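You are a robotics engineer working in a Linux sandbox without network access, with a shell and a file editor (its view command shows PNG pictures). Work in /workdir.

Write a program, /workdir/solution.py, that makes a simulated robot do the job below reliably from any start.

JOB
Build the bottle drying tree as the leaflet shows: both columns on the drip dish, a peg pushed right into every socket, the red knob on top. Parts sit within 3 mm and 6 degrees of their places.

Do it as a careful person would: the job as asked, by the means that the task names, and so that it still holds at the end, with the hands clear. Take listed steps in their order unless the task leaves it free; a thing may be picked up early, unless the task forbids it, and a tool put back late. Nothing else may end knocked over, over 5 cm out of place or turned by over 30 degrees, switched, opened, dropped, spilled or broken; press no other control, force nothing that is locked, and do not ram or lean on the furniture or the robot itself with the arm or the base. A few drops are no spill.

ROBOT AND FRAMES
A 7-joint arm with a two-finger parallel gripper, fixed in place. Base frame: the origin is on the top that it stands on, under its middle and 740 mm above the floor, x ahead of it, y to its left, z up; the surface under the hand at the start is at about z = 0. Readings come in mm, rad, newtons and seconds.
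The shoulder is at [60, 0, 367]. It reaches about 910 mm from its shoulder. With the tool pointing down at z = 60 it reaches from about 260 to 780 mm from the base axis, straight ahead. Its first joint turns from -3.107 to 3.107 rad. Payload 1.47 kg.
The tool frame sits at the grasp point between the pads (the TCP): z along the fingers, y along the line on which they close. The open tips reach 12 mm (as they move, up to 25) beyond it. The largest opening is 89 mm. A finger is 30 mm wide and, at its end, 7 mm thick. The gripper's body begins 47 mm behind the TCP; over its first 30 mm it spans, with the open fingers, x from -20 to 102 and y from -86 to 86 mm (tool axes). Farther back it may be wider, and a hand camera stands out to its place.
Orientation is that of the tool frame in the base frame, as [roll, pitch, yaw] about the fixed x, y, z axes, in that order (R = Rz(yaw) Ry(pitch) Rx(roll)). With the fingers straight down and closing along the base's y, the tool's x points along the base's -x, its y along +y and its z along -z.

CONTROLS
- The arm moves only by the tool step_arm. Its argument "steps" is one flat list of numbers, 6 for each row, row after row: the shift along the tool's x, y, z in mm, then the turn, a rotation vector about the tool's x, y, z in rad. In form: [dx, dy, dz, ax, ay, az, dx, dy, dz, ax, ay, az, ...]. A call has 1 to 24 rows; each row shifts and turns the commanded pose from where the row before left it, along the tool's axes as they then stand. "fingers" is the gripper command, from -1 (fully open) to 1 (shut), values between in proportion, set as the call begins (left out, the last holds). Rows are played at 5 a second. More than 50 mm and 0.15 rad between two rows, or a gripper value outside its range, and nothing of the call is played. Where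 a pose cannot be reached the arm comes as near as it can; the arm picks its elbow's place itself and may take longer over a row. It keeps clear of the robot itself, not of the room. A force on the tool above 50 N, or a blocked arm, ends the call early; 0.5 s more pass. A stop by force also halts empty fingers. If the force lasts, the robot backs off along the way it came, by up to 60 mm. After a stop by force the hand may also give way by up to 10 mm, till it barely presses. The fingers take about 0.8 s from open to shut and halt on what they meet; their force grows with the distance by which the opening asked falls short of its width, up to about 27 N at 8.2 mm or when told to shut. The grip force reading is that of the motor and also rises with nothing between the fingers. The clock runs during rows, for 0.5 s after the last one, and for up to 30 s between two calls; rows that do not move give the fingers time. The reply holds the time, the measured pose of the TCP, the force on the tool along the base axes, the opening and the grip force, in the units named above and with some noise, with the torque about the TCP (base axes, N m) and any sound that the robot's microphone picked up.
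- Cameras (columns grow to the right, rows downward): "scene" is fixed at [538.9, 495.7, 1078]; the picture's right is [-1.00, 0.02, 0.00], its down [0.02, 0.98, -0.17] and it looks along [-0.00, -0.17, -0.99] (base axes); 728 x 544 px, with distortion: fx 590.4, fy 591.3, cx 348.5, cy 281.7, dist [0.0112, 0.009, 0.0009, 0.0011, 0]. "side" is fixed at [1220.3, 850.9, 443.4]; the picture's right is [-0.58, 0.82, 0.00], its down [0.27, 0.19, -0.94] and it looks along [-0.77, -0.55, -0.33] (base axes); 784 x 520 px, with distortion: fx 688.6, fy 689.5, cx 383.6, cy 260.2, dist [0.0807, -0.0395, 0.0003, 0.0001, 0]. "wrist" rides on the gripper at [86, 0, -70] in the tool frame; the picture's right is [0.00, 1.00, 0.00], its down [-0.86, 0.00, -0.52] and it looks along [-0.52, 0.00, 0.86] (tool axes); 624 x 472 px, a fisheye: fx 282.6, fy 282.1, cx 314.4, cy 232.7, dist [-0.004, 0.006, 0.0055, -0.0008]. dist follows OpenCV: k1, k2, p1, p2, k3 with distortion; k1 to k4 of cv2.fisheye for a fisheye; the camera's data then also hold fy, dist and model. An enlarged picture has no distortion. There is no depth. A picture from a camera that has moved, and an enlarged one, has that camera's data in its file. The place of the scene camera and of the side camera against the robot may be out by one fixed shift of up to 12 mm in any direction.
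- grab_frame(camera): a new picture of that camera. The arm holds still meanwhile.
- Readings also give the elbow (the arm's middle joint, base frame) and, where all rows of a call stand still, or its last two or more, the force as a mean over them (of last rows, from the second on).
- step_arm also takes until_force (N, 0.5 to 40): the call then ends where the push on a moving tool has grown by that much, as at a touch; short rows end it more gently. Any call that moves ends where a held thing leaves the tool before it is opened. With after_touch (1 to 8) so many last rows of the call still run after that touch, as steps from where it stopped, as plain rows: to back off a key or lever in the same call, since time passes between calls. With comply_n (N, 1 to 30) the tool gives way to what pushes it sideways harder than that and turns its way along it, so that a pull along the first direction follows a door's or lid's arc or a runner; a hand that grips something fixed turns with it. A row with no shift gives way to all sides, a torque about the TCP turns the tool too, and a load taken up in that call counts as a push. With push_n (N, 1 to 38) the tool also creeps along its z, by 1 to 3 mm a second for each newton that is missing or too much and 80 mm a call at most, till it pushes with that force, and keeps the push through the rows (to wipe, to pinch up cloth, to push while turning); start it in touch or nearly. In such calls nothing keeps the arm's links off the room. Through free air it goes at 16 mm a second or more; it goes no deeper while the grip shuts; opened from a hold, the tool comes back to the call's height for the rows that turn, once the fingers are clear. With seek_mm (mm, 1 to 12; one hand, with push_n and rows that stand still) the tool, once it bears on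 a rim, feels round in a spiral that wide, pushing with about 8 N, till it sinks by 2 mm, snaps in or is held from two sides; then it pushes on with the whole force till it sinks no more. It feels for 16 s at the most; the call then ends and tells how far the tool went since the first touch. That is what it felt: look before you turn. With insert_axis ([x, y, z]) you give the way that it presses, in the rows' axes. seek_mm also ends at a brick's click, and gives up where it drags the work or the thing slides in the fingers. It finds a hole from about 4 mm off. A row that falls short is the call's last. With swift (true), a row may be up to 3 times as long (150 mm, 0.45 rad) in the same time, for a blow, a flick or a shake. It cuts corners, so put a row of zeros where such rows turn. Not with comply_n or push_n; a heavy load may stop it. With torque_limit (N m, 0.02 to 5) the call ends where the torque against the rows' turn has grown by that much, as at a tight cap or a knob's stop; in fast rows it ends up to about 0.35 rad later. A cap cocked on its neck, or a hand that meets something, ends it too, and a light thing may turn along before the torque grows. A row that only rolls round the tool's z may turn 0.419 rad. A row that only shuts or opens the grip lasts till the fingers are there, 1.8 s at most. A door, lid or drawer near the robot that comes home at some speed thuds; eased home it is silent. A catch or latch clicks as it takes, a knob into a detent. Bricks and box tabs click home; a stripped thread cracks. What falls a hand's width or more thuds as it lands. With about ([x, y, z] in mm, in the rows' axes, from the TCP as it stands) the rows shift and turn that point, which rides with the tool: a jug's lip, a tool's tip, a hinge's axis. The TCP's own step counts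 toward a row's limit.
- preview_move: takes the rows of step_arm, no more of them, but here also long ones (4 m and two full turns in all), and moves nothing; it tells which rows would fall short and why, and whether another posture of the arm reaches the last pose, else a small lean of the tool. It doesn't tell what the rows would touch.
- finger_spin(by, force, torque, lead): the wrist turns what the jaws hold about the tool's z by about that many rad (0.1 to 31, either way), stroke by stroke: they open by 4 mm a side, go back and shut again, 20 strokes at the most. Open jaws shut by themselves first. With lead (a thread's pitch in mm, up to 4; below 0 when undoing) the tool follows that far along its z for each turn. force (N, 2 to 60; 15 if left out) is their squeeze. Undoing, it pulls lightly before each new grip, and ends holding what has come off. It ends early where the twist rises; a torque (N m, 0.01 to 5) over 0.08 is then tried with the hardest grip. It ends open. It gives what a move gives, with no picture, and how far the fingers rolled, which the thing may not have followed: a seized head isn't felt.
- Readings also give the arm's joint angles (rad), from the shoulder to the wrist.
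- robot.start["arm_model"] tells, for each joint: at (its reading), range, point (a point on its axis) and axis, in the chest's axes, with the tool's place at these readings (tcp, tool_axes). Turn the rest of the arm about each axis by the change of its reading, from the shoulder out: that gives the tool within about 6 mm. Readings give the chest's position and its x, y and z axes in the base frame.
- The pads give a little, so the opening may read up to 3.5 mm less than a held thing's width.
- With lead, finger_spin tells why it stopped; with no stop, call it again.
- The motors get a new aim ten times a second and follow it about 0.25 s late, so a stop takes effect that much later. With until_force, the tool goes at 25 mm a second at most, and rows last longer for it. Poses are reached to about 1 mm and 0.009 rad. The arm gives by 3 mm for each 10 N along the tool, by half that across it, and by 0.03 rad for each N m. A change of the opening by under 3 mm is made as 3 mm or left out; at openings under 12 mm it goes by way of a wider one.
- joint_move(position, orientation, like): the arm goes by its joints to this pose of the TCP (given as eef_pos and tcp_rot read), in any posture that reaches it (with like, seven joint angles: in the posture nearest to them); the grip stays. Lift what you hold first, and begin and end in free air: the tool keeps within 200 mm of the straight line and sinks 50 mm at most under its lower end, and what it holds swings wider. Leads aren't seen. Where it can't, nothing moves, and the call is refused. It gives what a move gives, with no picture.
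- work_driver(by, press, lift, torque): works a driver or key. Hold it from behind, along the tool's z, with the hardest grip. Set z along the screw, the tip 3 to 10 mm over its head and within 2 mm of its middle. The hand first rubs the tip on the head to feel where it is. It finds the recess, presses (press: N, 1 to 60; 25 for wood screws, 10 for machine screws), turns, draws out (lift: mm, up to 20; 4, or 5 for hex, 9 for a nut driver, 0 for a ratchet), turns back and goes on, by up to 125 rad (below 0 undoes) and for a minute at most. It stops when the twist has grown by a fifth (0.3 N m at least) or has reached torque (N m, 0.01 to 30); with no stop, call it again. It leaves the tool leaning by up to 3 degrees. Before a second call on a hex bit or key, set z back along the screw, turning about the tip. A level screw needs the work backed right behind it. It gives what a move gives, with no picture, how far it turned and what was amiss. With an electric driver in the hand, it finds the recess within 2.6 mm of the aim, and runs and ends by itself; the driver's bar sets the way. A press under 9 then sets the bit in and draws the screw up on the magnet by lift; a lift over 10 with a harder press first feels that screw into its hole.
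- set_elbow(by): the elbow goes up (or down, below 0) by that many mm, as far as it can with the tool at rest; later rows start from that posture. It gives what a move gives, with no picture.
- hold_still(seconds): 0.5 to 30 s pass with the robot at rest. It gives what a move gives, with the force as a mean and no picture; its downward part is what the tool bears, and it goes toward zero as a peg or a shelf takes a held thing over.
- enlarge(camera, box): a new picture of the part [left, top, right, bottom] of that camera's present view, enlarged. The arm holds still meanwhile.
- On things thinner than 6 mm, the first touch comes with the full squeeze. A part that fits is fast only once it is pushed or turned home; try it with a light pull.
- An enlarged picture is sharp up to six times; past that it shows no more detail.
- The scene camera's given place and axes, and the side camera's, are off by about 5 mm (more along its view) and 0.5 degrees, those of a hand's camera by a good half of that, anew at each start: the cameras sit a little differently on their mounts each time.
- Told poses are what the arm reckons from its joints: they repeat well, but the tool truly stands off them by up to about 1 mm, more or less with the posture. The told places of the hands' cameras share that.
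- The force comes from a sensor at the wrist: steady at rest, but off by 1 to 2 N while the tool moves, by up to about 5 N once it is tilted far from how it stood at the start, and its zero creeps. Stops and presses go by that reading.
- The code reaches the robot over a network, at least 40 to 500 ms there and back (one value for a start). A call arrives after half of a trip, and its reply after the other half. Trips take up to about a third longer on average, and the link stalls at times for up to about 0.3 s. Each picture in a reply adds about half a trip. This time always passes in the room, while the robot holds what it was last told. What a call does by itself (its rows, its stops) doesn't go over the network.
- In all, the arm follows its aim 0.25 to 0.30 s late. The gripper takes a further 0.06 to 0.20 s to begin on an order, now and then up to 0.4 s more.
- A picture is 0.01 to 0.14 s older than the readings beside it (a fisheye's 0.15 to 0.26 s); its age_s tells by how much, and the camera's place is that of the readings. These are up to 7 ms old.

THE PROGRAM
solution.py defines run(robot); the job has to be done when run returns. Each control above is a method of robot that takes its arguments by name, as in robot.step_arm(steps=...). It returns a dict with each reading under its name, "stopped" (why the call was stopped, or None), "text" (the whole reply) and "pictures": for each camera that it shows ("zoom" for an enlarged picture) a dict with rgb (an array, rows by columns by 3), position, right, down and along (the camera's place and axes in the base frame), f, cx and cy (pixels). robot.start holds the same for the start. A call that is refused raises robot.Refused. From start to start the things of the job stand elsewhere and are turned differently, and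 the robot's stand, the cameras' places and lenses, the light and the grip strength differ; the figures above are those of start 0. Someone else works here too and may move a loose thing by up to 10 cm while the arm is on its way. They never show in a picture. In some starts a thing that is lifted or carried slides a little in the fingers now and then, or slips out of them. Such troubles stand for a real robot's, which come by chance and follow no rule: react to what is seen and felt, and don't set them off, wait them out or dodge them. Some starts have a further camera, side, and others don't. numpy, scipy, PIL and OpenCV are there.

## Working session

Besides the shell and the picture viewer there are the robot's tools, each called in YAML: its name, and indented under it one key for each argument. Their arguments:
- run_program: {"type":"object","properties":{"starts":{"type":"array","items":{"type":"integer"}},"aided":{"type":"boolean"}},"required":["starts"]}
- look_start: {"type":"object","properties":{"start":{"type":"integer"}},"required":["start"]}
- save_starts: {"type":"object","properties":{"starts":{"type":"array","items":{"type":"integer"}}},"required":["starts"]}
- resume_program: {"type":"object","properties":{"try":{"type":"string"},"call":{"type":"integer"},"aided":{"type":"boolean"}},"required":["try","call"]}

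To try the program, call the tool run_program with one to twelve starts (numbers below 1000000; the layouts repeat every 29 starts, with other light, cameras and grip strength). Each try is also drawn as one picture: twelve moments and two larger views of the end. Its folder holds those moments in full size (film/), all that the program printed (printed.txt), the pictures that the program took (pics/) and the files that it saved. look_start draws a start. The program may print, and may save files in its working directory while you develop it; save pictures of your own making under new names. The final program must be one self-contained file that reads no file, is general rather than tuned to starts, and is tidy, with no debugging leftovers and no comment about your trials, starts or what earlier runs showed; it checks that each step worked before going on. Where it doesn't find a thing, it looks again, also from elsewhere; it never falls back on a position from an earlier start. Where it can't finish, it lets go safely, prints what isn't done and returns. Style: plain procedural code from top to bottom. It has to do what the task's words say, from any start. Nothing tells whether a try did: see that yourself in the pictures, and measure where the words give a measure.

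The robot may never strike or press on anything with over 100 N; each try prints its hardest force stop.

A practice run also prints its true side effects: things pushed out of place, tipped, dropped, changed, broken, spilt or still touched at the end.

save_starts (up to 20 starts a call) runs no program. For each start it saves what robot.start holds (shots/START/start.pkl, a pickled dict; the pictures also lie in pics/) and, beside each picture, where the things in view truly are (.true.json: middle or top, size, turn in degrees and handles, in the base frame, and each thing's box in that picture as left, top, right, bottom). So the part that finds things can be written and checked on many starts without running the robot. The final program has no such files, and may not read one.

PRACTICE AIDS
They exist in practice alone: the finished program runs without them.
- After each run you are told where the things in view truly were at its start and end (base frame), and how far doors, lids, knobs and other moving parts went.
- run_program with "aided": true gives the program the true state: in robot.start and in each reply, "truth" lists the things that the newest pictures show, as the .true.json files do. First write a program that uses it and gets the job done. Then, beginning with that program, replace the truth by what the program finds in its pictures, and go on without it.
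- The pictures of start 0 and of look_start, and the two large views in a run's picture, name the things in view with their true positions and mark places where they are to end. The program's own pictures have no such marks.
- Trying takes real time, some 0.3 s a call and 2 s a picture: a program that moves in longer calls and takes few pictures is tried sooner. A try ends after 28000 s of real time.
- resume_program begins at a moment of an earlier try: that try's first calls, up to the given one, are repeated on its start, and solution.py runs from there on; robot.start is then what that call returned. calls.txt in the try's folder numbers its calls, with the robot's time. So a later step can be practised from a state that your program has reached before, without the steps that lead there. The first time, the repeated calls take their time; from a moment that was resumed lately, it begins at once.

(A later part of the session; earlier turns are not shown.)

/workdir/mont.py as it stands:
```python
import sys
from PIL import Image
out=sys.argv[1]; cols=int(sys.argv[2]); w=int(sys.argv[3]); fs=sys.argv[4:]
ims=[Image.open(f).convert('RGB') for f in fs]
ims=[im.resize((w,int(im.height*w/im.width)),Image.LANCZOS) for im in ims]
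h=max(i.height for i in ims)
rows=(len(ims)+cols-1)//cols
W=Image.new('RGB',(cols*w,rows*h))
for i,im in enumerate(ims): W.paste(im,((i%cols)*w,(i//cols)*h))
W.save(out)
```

View /workdir/runs/025_start51/film.png

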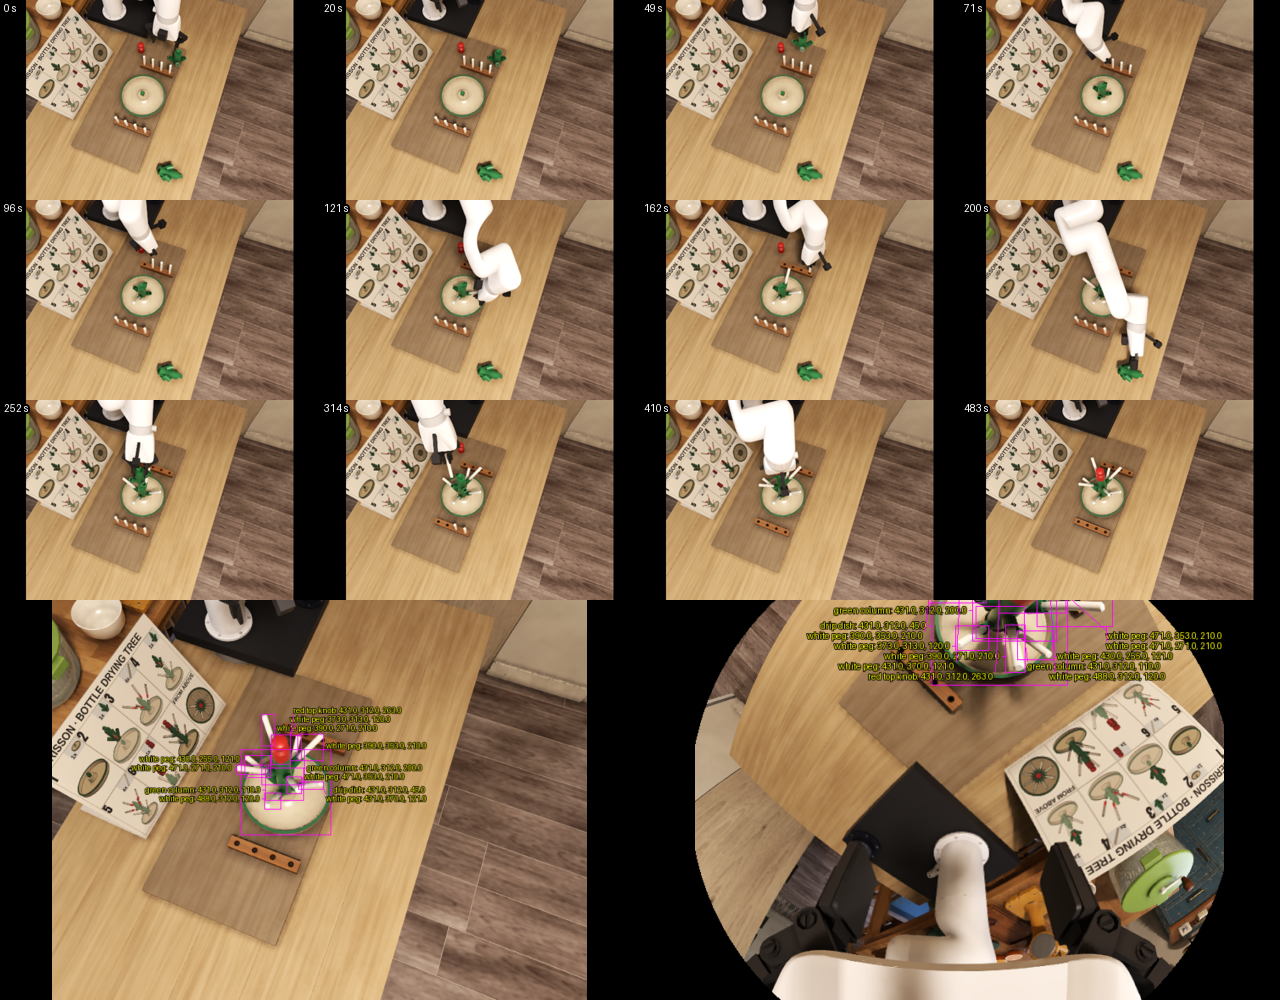

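run_program:
  starts: [54,55,56,57,58,59,60,61,63,64,65,67]

```text
start 54: the program ran to its end; ended at 430 s after 265 calls; force stops 0; side effects: none; picture: runs/026_start54/film.png
truly, at the start (base frame, mm): drip dish middle [494.0, 221.0, 45.0], turned -175.0 degrees; green column middle [736.0, 394.0, 58.0], turned -126.0 degrees; white peg middle [651.0, 315.0, 62.0], turned -175.0 degrees; white peg middle [655.0, 269.0, 62.0], turned -175.0 degrees; white peg middle [659.0, 224.0, 62.0], turned -175.0 degrees; white peg middle [663.0, 178.0, 62.0], turned -175.0 degrees; green column middle [205.0, 309.0, 70.0], turned -1.0 degrees; white peg middle [322.0, 286.0, 62.0], turned -175.0 degrees; white peg middle [326.0, 240.0, 62.0], turned -175.0 degrees; white peg middle [330.0, 194.0, 62.0], turned -175.0 degrees; white peg middle [334.0, 148.0, 62.0], turned -175.0 degrees; red top knob middle [259.0, 147.0, 43.0], turned 11.0 degrees; leaflet middle [472.0, -157.0, 133.0], turned 179.0 degrees; tree board middle [498.0, 166.0, 17.0], turned -175.0 degrees
truly, at the end (base frame, mm): drip dish middle [494.0, 221.0, 45.0], turned -175.0 degrees; green column middle [493.0, 222.0, 200.0], turned -130.0 degrees; white peg middle [537.0, 185.0, 211.0], turned 136.0 degrees; white peg middle [457.0, 178.0, 211.0], turned 108.0 degrees; white peg middle [449.0, 259.0, 210.0], turned -121.0 degrees; white peg middle [531.0, 266.0, 210.0], turned 167.0 degrees; green column middle [494.0, 221.0, 110.0], turned 5.0 degrees; white peg middle [499.0, 164.0, 120.0], turned 80.0 degrees; white peg middle [436.0, 216.0, 120.0], turned 104.0 degrees; white peg middle [488.0, 279.0, 120.0], turned -166.0 degrees; white peg middle [551.0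, 226.0, 120.0], turned 86.0 degrees; red top knob middle [494.0, 222.0, 263.0], turned 5.0 degrees
truly, parts that move: cheese mill presser slides from 0 (shut) to 38 (open) mm: -0 at the start, -0 to -0 on the way, -0 at the end; cheese mill lid turns from 0 (shut) to 100 (open) degrees: -0 at the start, -0 to -0 on the way, -0 at the end
The tree is built.

start 55: the program ran to its end; ended at 417 s after 267 calls; force stops 0; side effects: none; picture: runs/026_start55/film.png
truly, at the start (base frame, mm): drip dish middle [486.0, 277.0, 45.0], turned 178.0 degrees; green column middle [782.0, 340.0, 70.0], turned -17.0 degrees; white peg middle [653.0, 351.0, 62.0], turned 178.0 degrees; white peg middle [652.0, 305.0, 62.0], turned 178.0 degrees; white peg middle [650.0, 259.0, 62.0], turned 178.0 degrees; white peg middle [648.0, 213.0, 62.0], turned 178.0 degrees; green column middle [218.0, 346.0, 70.0], turned 178.0 degrees; white peg middle [323.0, 362.0, 62.0], turned 178.0 degrees; white peg middle [322.0, 316.0, 62.0], turned 178.0 degrees; white peg middle [320.0, 270.0, 62.0], turned 178.0 degrees; white peg middle [319.0, 224.0, 62.0], turned 178.0 degrees; red top knob middle [252.0, 171.0, 43.0], turned -81.0 degrees; tree board middle [484.0, 222.0, 17.0], turned 178.0 degrees
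truly, at the end (base frame, mm): drip dish middle [486.0, 277.0, 45.0], turned 178.0 degrees; green column middle [485.0, 277.0, 200.0], turned 43.0 degrees; white peg middle [527.0, 317.0, 210.0], turned -95.0 degrees; white peg middle [525.0, 235.0, 210.0], turned 148.0 degrees; white peg middle [444.0, 238.0, 211.0], turned -84.0 degrees; white peg middle [446.0, 319.0, 210.0], turned -128.0 degrees; green column middle [486.0, 277.0, 110.0], turned 178.0 degrees; white peg middle [484.0, 219.0, 120.0], turned 73.0 degrees; white peg middle [428.0, 279.0, 121.0], turned -124.0 degrees; white peg middle [488.0, 335.0, 120.0], turned 151.0 degrees; white peg middle [543.0, 275.0, 120.0], turned 80.0 degrees; red top knob middle [486.0, 277.0, 263.0], turned -92.0 degrees
Trouble: the column slipped out of the fingers.
The tree is built.

start 56: the program ran to its end; ended at 441 s after 271 calls; force stops 0; side effects: none; picture: runs/026_start56/film.png
truly, at the start (base frame, mm): drip dish middle [537.0, 204.0, 45.0], turned 180.0 degrees; green column middle [798.0, 300.0, 70.0], turned -53.0 degrees; white peg middle [703.0, 284.0, 62.0], turned 180.0 degrees; white peg middle [702.0, 238.0, 62.0], turned 180.0 degrees; white peg middle [702.0, 192.0, 62.0], turned 180.0 degrees; white peg middle [702.0, 146.0, 62.0], turned 180.0 degrees; green column middle [253.0, 289.0, 70.0], turned -87.0 degrees; white peg middle [373.0, 285.0, 62.0], turned 180.0 degrees; white peg middle [372.0, 239.0, 62.0], turned 180.0 degrees; white peg middle [372.0, 193.0, 62.0], turned 180.0 degrees; white peg middle [372.0, 147.0, 62.0], turned 180.0 degrees; red top knob middle [303.0, 79.0, 43.0], turned 23.0 degrees; leaflet middle [552.0, -144.0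, 133.0], turned -179.0 degrees; tree board middle [537.0, 149.0, 17.0], turned 180.0 degrees; spinner lid middle [510.0, -447.0, 243.0], turned to -0.0 degrees (shut 0.0, open 95.0); spinner crank middle [558.0, -445.0, 282.0], turned to -0.0 degrees (shut 0.0, open 360.0)
truly, at the end (base frame, mm): drip dish middle [537.0, 204.0, 45.0], turned 180.0 degrees; green column middle [537.0, 205.0, 200.0], turned -45.0 degrees; white peg middle [578.0, 164.0, 211.0], turned 81.0 degrees; white peg middle [497.0, 164.0, 211.0], turned 101.0 degrees; white peg middle [497.0, 245.0, 211.0], turned -135.0 degrees; white peg middle [578.0, 245.0, 211.0], turned 130.0 degrees; green column middle [537.0, 204.0, 110.0], turned -90.0 degrees; white peg middle [537.0, 147.0, 121.0], turned 88.0 degrees; white peg middle [480.0, 205.0, 121.0], turned 104.0 degrees; white peg middle [538.0, 262.0, 120.0], turned -171.0 degrees; white peg middle [595.0, 204.0, 120.0], turned 99.0 degrees; red top knob middle [538.0, 205.0, 263.0], turned -1.0 degrees
truly, parts that move: spinner lid turns from 0 (shut) to 95 (open) degrees: -0 at the start, -0 to -0 on the way, -0 at the end; spinner crank turns from 0 (shut) to 360 (open) degrees: -0 at the start, -0 to -0 on the way, -0 at the end
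The tree is built.

start 57: the program ran to its end; ended at 480 s after 251 calls; force stops 0; side effects: none; picture: runs/026_start57/film.png
truly, at the start (base frame, mm): drip dish middle [495.0, 314.0, 45.0], turned -178.0 degrees; green column middle [785.0, 431.0, 70.0], turned 9.0 degrees; white peg middle [657.0, 401.0, 62.0], turned -178.0 degrees; white peg middle [659.0, 355.0, 62.0], turned -178.0 degrees; white peg middle [660.0, 309.0, 62.0], turned -178.0 degrees; white peg middle [662.0, 263.0, 62.0], turned -178.0 degrees; green column middle [234.0, 532.0, 29.0], turned 18.0 degrees; white peg middle [327.0, 387.0, 62.0], turned -178.0 degrees; white peg middle [329.0, 341.0, 62.0], turned -178.0 degrees; white peg middle [331.0, 295.0, 62.0], turned -178.0 degrees; white peg middle [333.0, 250.0, 62.0], turned -178.0 degrees; red top knob middle [250.0, 248.0, 43.0], turned 76.0 degrees
truly, at the end (base frame, mm): drip dish middle [495.0, 314.0, 45.0], turned -178.0 degrees; green column middle [495.0, 315.0, 200.0], turned 48.0 degrees; white peg middle [538.0, 277.0, 211.0], turned 81.0 degrees; white peg middle [457.0, 272.0, 211.0], turned -38.0 degrees; white peg middle [453.0, 353.0, 211.0], turned -130.0 degrees; white peg middle [534.0, 358.0, 211.0], turned 142.0 degrees; green column middle [495.0, 315.0, 110.0], turned -177.0 degrees; white peg middle [498.0, 257.0, 121.0], turned 89.0 degrees; white peg middle [438.0, 312.0, 121.0], turned -121.0 degrees; white peg middle [493.0, 372.0, 120.0], turned 156.0 degrees; white peg middle [553.0, 317.0, 120.0], turned -114.0 degrees; red top knob middle [496.0, 315.0, 263.0], turned 93.0 degrees
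The tree is built.

start 58: the program ran to its end; ended at 376 s after 242 calls; force stops 0; side effects: none; picture: runs/026_start58/film.png
truly, at the start (base frame, mm): drip dish middle [532.0, 263.0, 45.0], turned -179.0 degrees; green column middle [861.0, 337.0, 70.0], turned 78.0 degrees; white peg middle [696.0, 345.0, 62.0], turned -179.0 degrees; white peg middle [696.0, 299.0, 62.0], turned -179.0 degrees; white peg middle [697.0, 253.0, 62.0], turned -179.0 degrees; white peg middle [697.0, 207.0, 62.0], turned -179.0 degrees; green column middle [242.0, 403.0, 58.0], turned 38.0 degrees; white peg middle [366.0, 342.0, 62.0], turned -179.0 degrees; white peg middle [366.0, 296.0, 62.0], turned -179.0 degrees; white peg middle [367.0, 250.0, 62.0], turned -179.0 degrees; white peg middle [367.0, 204.0, 62.0], turned -179.0 degrees; red top knob middle [263.0, 200.0, 43.0], turned -68.0 degrees; leaflet middle [538.0, -105.0, 133.0], turned 179.0 degrees; tree board middle [532.0, 208.0, 17.0], turned -179.0 degrees; spinner lid middle [510.0, -397.0, 243.0], turned to -0.0 degrees (shut 0.0, open 95.0); spinner crank middle [558.0, -395.0, 282.0], turned to -0.0 degrees (shut 0.0, open 360.0)
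truly, at the end (base frame, mm): drip dish middle [532.0, 263.0, 45.0], turned -179.0 degrees; green column middle [532.0, 263.0, 200.0], turned 135.0 degrees; white peg middle [572.0, 304.0, 211.0], turned -126.0 degrees; white peg middle [572.0, 223.0, 210.0], turned 94.0 degrees; white peg middle [491.0, 223.0, 210.0], turned 108.0 degrees; white peg middle [491.0, 304.0, 211.0], turned -132.0 degrees; green column middle [532.0, 264.0, 110.0], turned 1.0 degrees; white peg middle [532.0, 206.0, 120.0], turned 76.0 degrees; white peg middle [474.0, 263.0, 120.0], turned 166.0 degrees; white peg middle [531.0, 321.0, 120.0], turned 132.0 degrees; white peg middle [589.0, 264.0, 121.0], turned 97.0 degrees; red top knob middle [532.0, 264.0, 263.0], turned -89.0 degrees
truly, parts that move: spinner lid turns from 0 (shut) to 95 (open) degrees: -0 at the start, -0 to -0 on the way, -0 at the end; spinner crank turns from 0 (shut) to 360 (open) degrees: -0 at the start, -0 to -0 on the way, -0 at the end; cheese mill presser slides from 0 (shut) to 38 (open) mm: -0 at the start, -0 to -0 on the way, -0 at the end
The tree is built.

start 59: the program ran to its end; ended at 429 s after 256 calls; force stops 0; side effects: none; picture: runs/026_start59/film.png
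truly, at the start (base frame, mm): drip dish middle [511.0, 213.0, 45.0], turned -179.0 degrees; green column middle [772.0, 358.0, 58.0], turned -121.0 degrees; white peg middle [674.0, 297.0, 62.0], turned -179.0 degrees; white peg middle [675.0, 251.0, 62.0], turned -179.0 degrees; white peg middle [676.0, 205.0, 62.0], turned -179.0 degrees; white peg middle [677.0, 159.0, 62.0], turned -179.0 degrees; green column middle [243.0, 342.0, 58.0], turned -3.0 degrees; white peg middle [344.0, 289.0, 62.0], turned -179.0 degrees; white peg middle [345.0, 243.0, 62.0], turned -179.0 degrees; white peg middle [346.0, 197.0, 62.0], turned -179.0 degrees; white peg middle [347.0, 151.0, 62.0], turned -179.0 degrees; red top knob middle [244.0, 133.0, 43.0], turned -140.0 degrees; tree board middle [512.0, 158.0, 17.0], turned -179.0 degrees
truly, at the end (base frame, mm): drip dish middle [511.0, 213.0, 45.0], turned -179.0 degrees; green column middle [510.0, 213.0, 200.0], turned -133.0 degrees; white peg middle [552.0, 174.0, 211.0], turned 137.0 degrees; white peg middle [471.0, 171.0, 211.0], turned 104.0 degrees; white peg middle [468.0, 253.0, 210.0], turned -125.0 degrees; white peg middle [550.0, 255.0, 210.0], turned 145.0 degrees; green column middle [511.0, 213.0, 110.0], turned 2.0 degrees; white peg middle [512.0, 156.0, 121.0], turned 88.0 degrees; white peg middle [453.0, 211.0, 120.0], turned 118.0 degrees; white peg middle [509.0, 271.0, 120.0], turned -170.0 degrees; white peg middle [568.0, 215.0, 121.0], turned 91.0 degrees; red top knob middle [510.0, 214.0, 263.0], turned -178.0 degrees
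truly, parts that move: cheese mill lid turns from 0 (shut) to 100 (open) degrees: -0 at the start, -0 to -0 on the way, -0 at the end; cheese mill crank turns from 0 (shut) to 360 (open) degrees: -0 at the start, -0 to -0 on the way, -0 at the end
The tree is built.

start 60: the program ran to its end; ended at 514 s after 306 calls; force stops 0; side effects: none; picture: runs/026_start60/film.png
truly, at the start (base frame, mm): drip dish middle [472.0, 227.0, 45.0], turned -179.0 degrees; green column middle [766.0, 385.0, 58.0], turned -170.0 degrees; white peg middle [635.0, 309.0, 62.0], turned -179.0 degrees; white peg middle [636.0, 263.0, 62.0], turned -179.0 degrees; white peg middle [637.0, 217.0, 62.0], turned -179.0 degrees; white peg middle [637.0, 171.0, 62.0], turned -179.0 degrees; green column middle [194.0, 379.0, 58.0], turned 105.0 degrees; white peg middle [305.0, 304.0, 62.0], turned -179.0 degrees; white peg middle [306.0, 258.0, 62.0], turned -179.0 degrees; white peg middle [307.0, 212.0, 62.0], turned -179.0 degrees; white peg middle [307.0, 166.0, 62.0], turned -179.0 degrees; red top knob middle [237.0, 188.0, 43.0], turned -179.0 degrees; leaflet middle [493.0, -156.0, 133.0], turned 177.0 degrees; tree board middle [472.0, 172.0, 17.0], turned -179.0 degrees; spinner lid middle [460.0, -447.0, 243.0], turned to -0.0 degrees (shut 0.0, open 95.0); salad spinner middle [460.0, -437.0, 174.0], turned 0.0 degrees
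truly, at the end (base frame, mm): drip dish middle [472.0, 227.0, 45.0], turned -179.0 degrees; green column middle [472.0, 227.0, 200.0], turned 137.0 degrees; white peg middle [432.0, 185.0, 210.0], turned -118.0 degrees; white peg middle [430.0, 266.0, 211.0], turned -133.0 degrees; white peg middle [511.0, 269.0, 211.0], turned 136.0 degrees; white peg middle [514.0, 188.0, 211.0], turned -167.0 degrees; green column middle [472.0, 227.0, 110.0], turned 92.0 degrees; white peg middle [529.0, 229.0, 120.0], turned 100.0 degrees; white peg middle [473.0, 170.0, 121.0], turned 95.0 degrees; white peg middle [414.0, 225.0, 120.0], turned 100.0 degrees; white peg middle [470.0, 285.0, 120.0], turned -170.0 degrees; red top knob middle [472.0, 227.0, 263.0], turned -177.0 degrees; tree board middle [472.0, 172.0, 17.0], turned -179.0 degrees
truly, parts that move: spinner lid turns from 0 (shut) to 95 (open) degrees: -0 at the start, -0 to -0 on the way, -0 at the end
Trouble: the column slipped out of the fingers.
Trouble: the column is not to be seen in the hand.
The tree is built.

start 61: the program ran to its end; ended at 431 s after 263 calls; force stops 0; side effects: none; picture: runs/026_start61/film.png
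truly, at the start (base frame, mm): drip dish middle [460.0, 319.0, 45.0], turned 179.0 degrees; green column middle [734.0, 476.0, 58.0], turned 51.0 degrees; white peg middle [626.0, 398.0, 62.0], turned 179.0 degrees; white peg middle [626.0, 352.0, 62.0], turned 179.0 degrees; white peg middle [625.0, 306.0, 62.0], turned 179.0 degrees; white peg middle [625.0, 260.0, 62.0], turned 179.0 degrees; green column middle [191.0, 382.0, 70.0], turned 179.0 degrees; white peg middle [296.0, 401.0, 62.0], turned 179.0 degrees; white peg middle [296.0, 355.0, 62.0], turned 179.0 degrees; white peg middle [295.0, 309.0, 62.0], turned 179.0 degrees; white peg middle [295.0, 263.0, 62.0], turned 179.0 degrees; red top knob middle [219.0, 204.0, 43.0], turned 59.0 degrees; tree board middle [460.0, 264.0, 17.0], turned 179.0 degrees; leaflet middle [467.0, -50.0, 133.0], turned -177.0 degrees
truly, at the end (base frame, mm): drip dish middle [460.0, 319.0, 45.0], turned 179.0 degrees; green column middle [460.0, 319.0, 200.0], turned 135.0 degrees; white peg middle [501.0, 360.0, 211.0], turned -81.0 degrees; white peg middle [500.0, 279.0, 211.0], turned 135.0 degrees; white peg middle [419.0, 279.0, 211.0], turned -84.0 degrees; white peg middle [419.0, 360.0, 210.0], turned -144.0 degrees; green column middle [460.0, 319.0, 110.0], turned 180.0 degrees; white peg middle [460.0, 262.0, 120.0], turned 75.0 degrees; white peg middle [403.0, 320.0, 121.0], turned -121.0 degrees; white peg middle [461.0, 377.0, 120.0], turned 131.0 degrees; white peg middle [518.0, 319.0, 120.0], turned 63.0 degrees; red top knob middle [460.0, 320.0, 263.0], turned 89.0 degrees
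truly, parts that move: cheese mill presser slides from 0 (shut) to 38 (open) mm: -0 at the start, -0 to -0 on the way, -0 at the end; cheese mill lid turns from 0 (shut) to 100 (open) degrees: -0 at the start, -0 to -0 on the way, -0 at the end; cheese mill crank turns from 0 (shut) to 360 (open) degrees: -0 at the start, -0 to -0 on the way, -0 at the end
The tree is built.

start 63: the program ran to its end; ended at 404 s after 270 calls; force stops 0; side effects: none; picture: runs/026_start63/film.png
truly, at the start (base frame, mm): drip dish middle [462.0, 236.0, 45.0], turned 2.0 degrees; green column middle [201.0, 129.0, 70.0], turned -26.0 degrees; white peg middle [300.0, 149.0, 62.0], turned 2.0 degrees; white peg middle [299.0, 195.0, 62.0], turned 2.0 degrees; white peg middle [297.0, 241.0, 62.0], turned 2.0 degrees; white peg middle [295.0, 287.0, 62.0], turned 2.0 degrees; green column middle [750.0, 141.0, 70.0], turned -76.0 degrees; white peg middle [630.0, 162.0, 62.0], turned 2.0 degrees; white peg middle [628.0, 208.0, 62.0], turned 2.0 degrees; white peg middle [627.0, 254.0, 62.0], turned 2.0 degrees; white peg middle [625.0, 300.0, 62.0], turned 2.0 degrees; red top knob middle [696.0, 280.0, 43.0], turned 2.0 degrees; tree board middle [460.0, 291.0, 17.0], turned 2.0 degrees; leaflet middle [548.0, 609.0, 133.0], turned 0.0 degrees
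truly, at the end (base frame, mm): drip dish middle [462.0, 236.0, 45.0], turned 2.0 degrees; green column middle [462.0, 236.0, 110.0], turned 2.0 degrees; white peg middle [460.0, 293.0, 120.0], turned 29.0 degrees; white peg middle [405.0, 234.0, 120.0], turned -79.0 degrees; white peg middle [465.0, 178.0, 120.0], turned -102.0 degrees; white peg middle [520.0, 238.0, 120.0], turned -61.0 degrees; green column middle [462.0, 236.0, 200.0], turned -43.0 degrees; white peg middle [501.0, 278.0, 210.0], turned -16.0 degrees; white peg middle [420.0, 275.0, 210.0], turned 56.0 degrees; white peg middle [423.0, 194.0, 210.0], turned 62.0 degrees; white peg middle [504.0, 197.0, 211.0], turned -49.0 degrees; red top knob middle [462.0, 236.0, 263.0], turned 1.0 degrees
Trouble: the column is not where it was.
The tree is built.

start 64: the program ran to its end; ended at 409 s after 268 calls; force stops 0; side effects: none; picture: runs/026_start64/film.png
truly, at the start (base frame, mm): drip dish middle [462.0, 307.0, 45.0], turned 179.0 degrees; green column middle [781.0, 437.0, 58.0], turned -48.0 degrees; white peg middle [629.0, 382.0, 62.0], turned 179.0 degrees; white peg middle [628.0, 336.0, 62.0], turned 179.0 degrees; white peg middle [627.0, 290.0, 62.0], turned 179.0 degrees; white peg middle [626.0, 244.0, 62.0], turned 179.0 degrees; green column middle [216.0, 381.0, 70.0], turned 84.0 degrees; white peg middle [299.0, 391.0, 62.0], turned 179.0 degrees; white peg middle [298.0, 345.0, 62.0], turned 179.0 degrees; white peg middle [297.0, 299.0, 62.0], turned 179.0 degrees; white peg middle [296.0, 253.0, 62.0], turned 179.0 degrees; red top knob middle [196.0, 217.0, 43.0], turned 101.0 degrees
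truly, at the end (base frame, mm): drip dish middle [462.0, 307.0, 45.0], turned 179.0 degrees; green column middle [462.0, 307.0, 200.0], turned 43.0 degrees; white peg middle [504.0, 346.0, 210.0], turned 107.0 degrees; white peg middle [501.0, 265.0, 211.0], turned 129.0 degrees; white peg middle [420.0, 267.0, 210.0], turned -95.0 degrees; white peg middle [422.0, 349.0, 210.0], turned -128.0 degrees; green column middle [462.0, 307.0, 110.0], turned 89.0 degrees; white peg middle [520.0, 305.0, 121.0], turned 107.0 degrees; white peg middle [461.0, 249.0, 120.0], turned 74.0 degrees; white peg middle [405.0, 308.0, 120.0], turned -118.0 degrees; white peg middle [464.0, 364.0, 121.0], turned 136.0 degrees; red top knob middle [462.0, 307.0, 263.0], turned 89.0 degrees
truly, parts that move: cheese mill presser slides from 0 (shut) to 38 (open) mm: -0 at the start, -0 to -0 on the way, -0 at the end
The tree is built.

start 65: the program ran to its end; ended at 466 s after 284 calls; force stops 0; side effects: none; picture: runs/026_start65/film.png
truly, at the start (base frame, mm): drip dish middle [506.0, 312.0, 45.0], turned -178.0 degrees; green column middle [745.0, 398.0, 70.0], turned 7.0 degrees; white peg middle [669.0, 397.0, 62.0], turned -178.0 degrees; white peg middle [670.0, 351.0, 62.0], turned -178.0 degrees; white peg middle [671.0, 305.0, 62.0], turned -178.0 degrees; white peg middle [672.0, 259.0, 62.0], turned -178.0 degrees; green column middle [220.0, 376.0, 70.0], turned -101.0 degrees; white peg middle [339.0, 388.0, 62.0], turned -178.0 degrees; white peg middle [340.0, 342.0, 62.0], turned -178.0 degrees; white peg middle [341.0, 296.0, 62.0], turned -178.0 degrees; white peg middle [343.0, 250.0, 62.0], turned -178.0 degrees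; red top knob middle [254.0, 200.0, 43.0], turned -178.0 degrees; tree board middle [507.0, 257.0, 17.0], turned -178.0 degrees
truly, at the end (base frame, mm): drip dish middle [506.0, 312.0, 45.0], turned -178.0 degrees; green column middle [506.0, 312.0, 200.0], turned -43.0 degrees; white peg middle [467.0, 271.0, 211.0], turned 137.0 degrees; white peg middle [464.0, 352.0, 211.0], turned -131.0 degrees; white peg middle [546.0, 354.0, 210.0], turned 128.0 degrees; white peg middle [548.0, 273.0, 210.0], turned -160.0 degrees; green column middle [506.0, 312.0, 110.0], turned -88.0 degrees; white peg middle [563.0, 314.0, 120.0], turned 141.0 degrees; white peg middle [508.0, 255.0, 121.0], turned 79.0 degrees; white peg middle [448.0, 310.0, 120.0], turned -115.0 degrees; white peg middle [504.0, 370.0, 120.0], turned 133.0 degrees; red top knob middle [506.0, 313.0, 263.0], turned -178.0 degrees; leaflet middle [511.0, -45.0, 133.0], turned 180.0 degrees; cheese mill presser middle [150.0, -275.0, 352.0], slid to -0.0 (shut 0.0, open 38.0)
truly, parts that move: cheese mill presser slides from 0 (shut) to 38 (open) mm: -0 at the start, -0 to -0 on the way, -0 at the end
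The tree is built.

start 67: the program ran to its end; ended at 464 s after 271 calls; force stops 0; side effects: none; picture: runs/026_start67/film.png
truly, at the start (base frame, mm): drip dish middle [530.0, 310.0, 45.0], turned -180.0 degrees; green column middle [813.0, 397.0, 70.0], turned -163.0 degrees; white peg middle [695.0, 390.0, 62.0], turned -180.0 degrees; white peg middle [695.0, 344.0, 62.0], turned -180.0 degrees; white peg middle [695.0, 298.0, 62.0], turned -180.0 degrees; white peg middle [695.0, 252.0, 62.0], turned -180.0 degrees; green column middle [310.0, 506.0, 40.0], turned -173.0 degrees; white peg middle [365.0, 390.0, 62.0], turned -180.0 degrees; white peg middle [365.0, 344.0, 62.0], turned -180.0 degrees; white peg middle [365.0, 298.0, 62.0], turned -180.0 degrees; white peg middle [365.0, 252.0, 62.0], turned -180.0 degrees; red top knob middle [271.0, 267.0, 43.0], turned 117.0 degrees; leaflet middle [503.0, -47.0, 133.0], turned 180.0 degrees; tree board middle [530.0, 255.0, 17.0], turned -180.0 degrees; spinner lid middle [510.0, -347.0, 243.0], turned to -0.0 degrees (shut 0.0, open 95.0); spinner crank middle [558.0, -345.0, 282.0], turned to -0.0 degrees (shut 0.0, open 360.0)
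truly, at the end (base frame, mm): drip dish middle [530.0, 310.0, 45.0], turned -180.0 degrees; green column middle [531.0, 310.0, 200.0], turned 135.0 degrees; white peg middle [490.0, 270.0, 211.0], turned 136.0 degrees; white peg middle [490.0, 351.0, 211.0], turned -143.0 degrees; white peg middle [571.0, 351.0, 210.0], turned 126.0 degrees; white peg middle [571.0, 270.0, 210.0], turned 176.0 degrees; green column middle [530.0, 310.0, 110.0], turned 180.0 degrees; white peg middle [588.0, 310.0, 120.0], turned 139.0 degrees; white peg middle [530.0, 253.0, 120.0], turned 105.0 degrees; white peg middle [472.0, 311.0, 120.0], turned -117.0 degrees; white peg middle [530.0, 368.0, 120.0], turned -75.0 degrees; red top knob middle [531.0, 311.0, 263.0], turned 91.0 degrees; leaflet middle [503.0, -47.0, 133.0], turned 180.0 degrees; cheese mill lid middle [200.0, -296.0, 383.0], turned to -0.0 degrees (shut 0.0, open 100.0)
truly, parts that move: spinner lid turns from 0 (shut) to 95 (open) degrees: -0 at the start, -0 to -0 on the way, -0 at the end; spinner crank turns from 0 (shut) to 360 (open) degrees: -0 at the start, -0 to -0 on the way, -0 at the end; cheese mill lid turns from 0 (shut) to 100 (open) degrees: -0 at the start, -0 to -0 on the way, -0 at the end
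The tree is built.
```

```bash
cd /workdir; ls runs/026_start60/pics/*.png | sed 's/.*\///' | tr '\n' ' '; echo; sed -n 1,75p runs/026_start60/calls.txt | cut -c1-130
```

```text
000_scene.png 000_side.png 000_wrist.png 002_scene.png 004_zoom.png 005_zoom.png 008_zoom.png 010_zoom.png 013_zoom.png 015_zoom.png 016_scene.png 017_zoom.png 018_zoom.png 019_zoom.png 023_zoom.png 035_scene.png 036_zoom.png 040_zoom.png 050_zoom.png 051_zoom.png 061_scene.png 062_zoom.png 065_zoom.png 074_zoom.png 084_zoom.png 088_zoom.png 096_zoom.png 105_zoom.png 107_zoom.png 119_zoom.png 128_zoom.png 130_zoom.png 140_zoom.png 149_zoom.png 152_zoom.png 161_zoom.png 170_zoom.png 175_zoom.png 183_zoom.png 190_zoom.png 196_zoom.png 206_zoom.png 214_zoom.png 218_zoom.png 229_zoom.png 237_zoom.png 240_zoom.png 251_zoom.png 260_zoom.png 264_zoom.png 275_zoom.png 281_zoom.png 287_zoom.png 297_zoom.png 339_zoom.png 342_zoom.png 345_zoom.png 
1 3.3 s step_arm
2 3.5 s grab_frame
3 7.3 s joint_move
4 7.5 s enlarge
5 8.0 s enlarge
6 11.6 s joint_move
7 11.8 s enlarge
8 14.6 s joint_move
9 14.8 s enlarge
10 17.7 s joint_move
11 17.8 s enlarge
12 20.9 s joint_move
13 21.0 s enlarge
14 21.6 s grab_frame
15 21.9 s enlarge
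16 23.0 s enlarge
17 24.0 s enlarge
18 27.1 s step_arm
19 29.1 s joint_move
20 29.3 s enlarge
21 30.8 s step_arm
22 33.9 s step_arm
23 35.1 s step_arm
24 36.2 s step_arm
25 37.3 s step_arm
26 38.6 s step_arm
27 41.0 s step_arm
28 43.6 s step_arm
29 45.4 s joint_move
30 45.6 s grab_frame
31 46.0 s enlarge
32 58.4 s step_arm
33 61.1 s joint_move
34 61.3 s enlarge
35 62.8 s step_arm
36 65.9 s step_arm
37 67.1 s step_arm
38 68.6 s step_arm
39 70.9 s step_arm
40 73.9 s step_arm
41 76.8 s step_arm
42 77.0 s enlarge
43 78.5 s enlarge
44 83.3 s step_arm
45 84.8 s joint_move
46 87.3 s step_arm
47 88.6 s step_arm
48 90.1 s step_arm
49 94.1 s joint_move
50 94.3 s grab_frame
51 94.6 s enlarge
52 99.7 s joint_move
53 99.9 s enlarge
54 101.4 s step_arm
55 104.5 s step_arm
56 106.4 s step_arm
57 108.8 s step_arm
58 112.3 s step_arm
59 115.6 s step_arm
60 115.8 s enlarge
61 118.0 s step_arm
62 119.3 s step_arm
63 120.4 s step_arm
64 121.6 s step_arm
65 124.0 s step_arm
66 125.3 s step_arm
67 126.8 s step_arm
68 127.0 s enlarge
69 129.0 s step_arm
70 130.5 s joint_move
71 133.0 s joint_move
72 133.2 s enlarge
73 134.5 s step_arm
74 137.7 s step_arm
75 139.0 s step_arm
```

View /workdir/runs/026_start60/film.png

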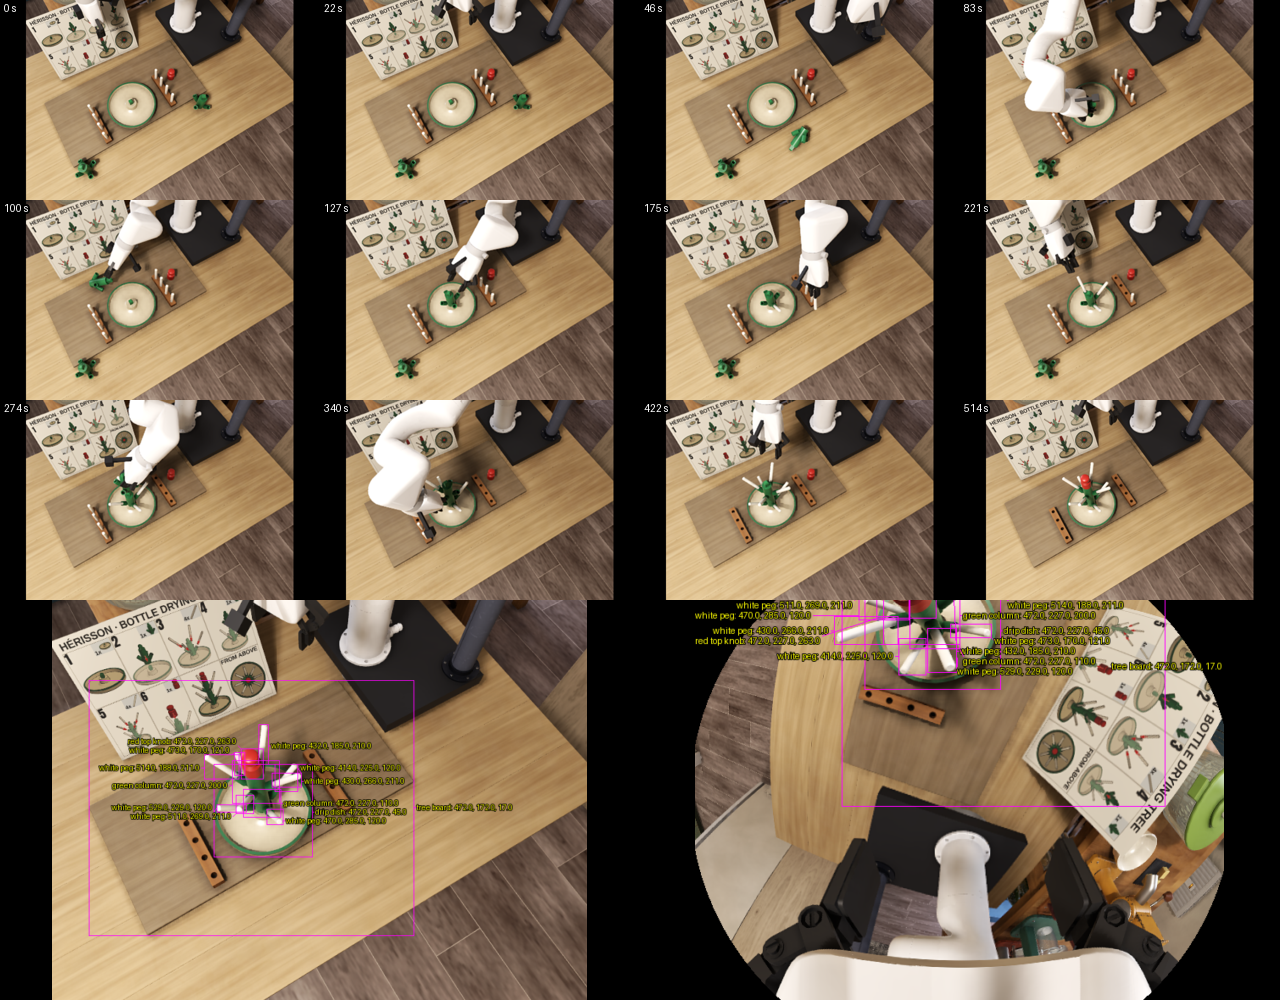

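```bash
cd /workdir; P=runs/026_start60/pics; python3 mont.py /tmp/m60.png 3 420 $P/040_zoom.png $P/050_zoom.png $P/051_zoom.png
```

```text
(no output)
```

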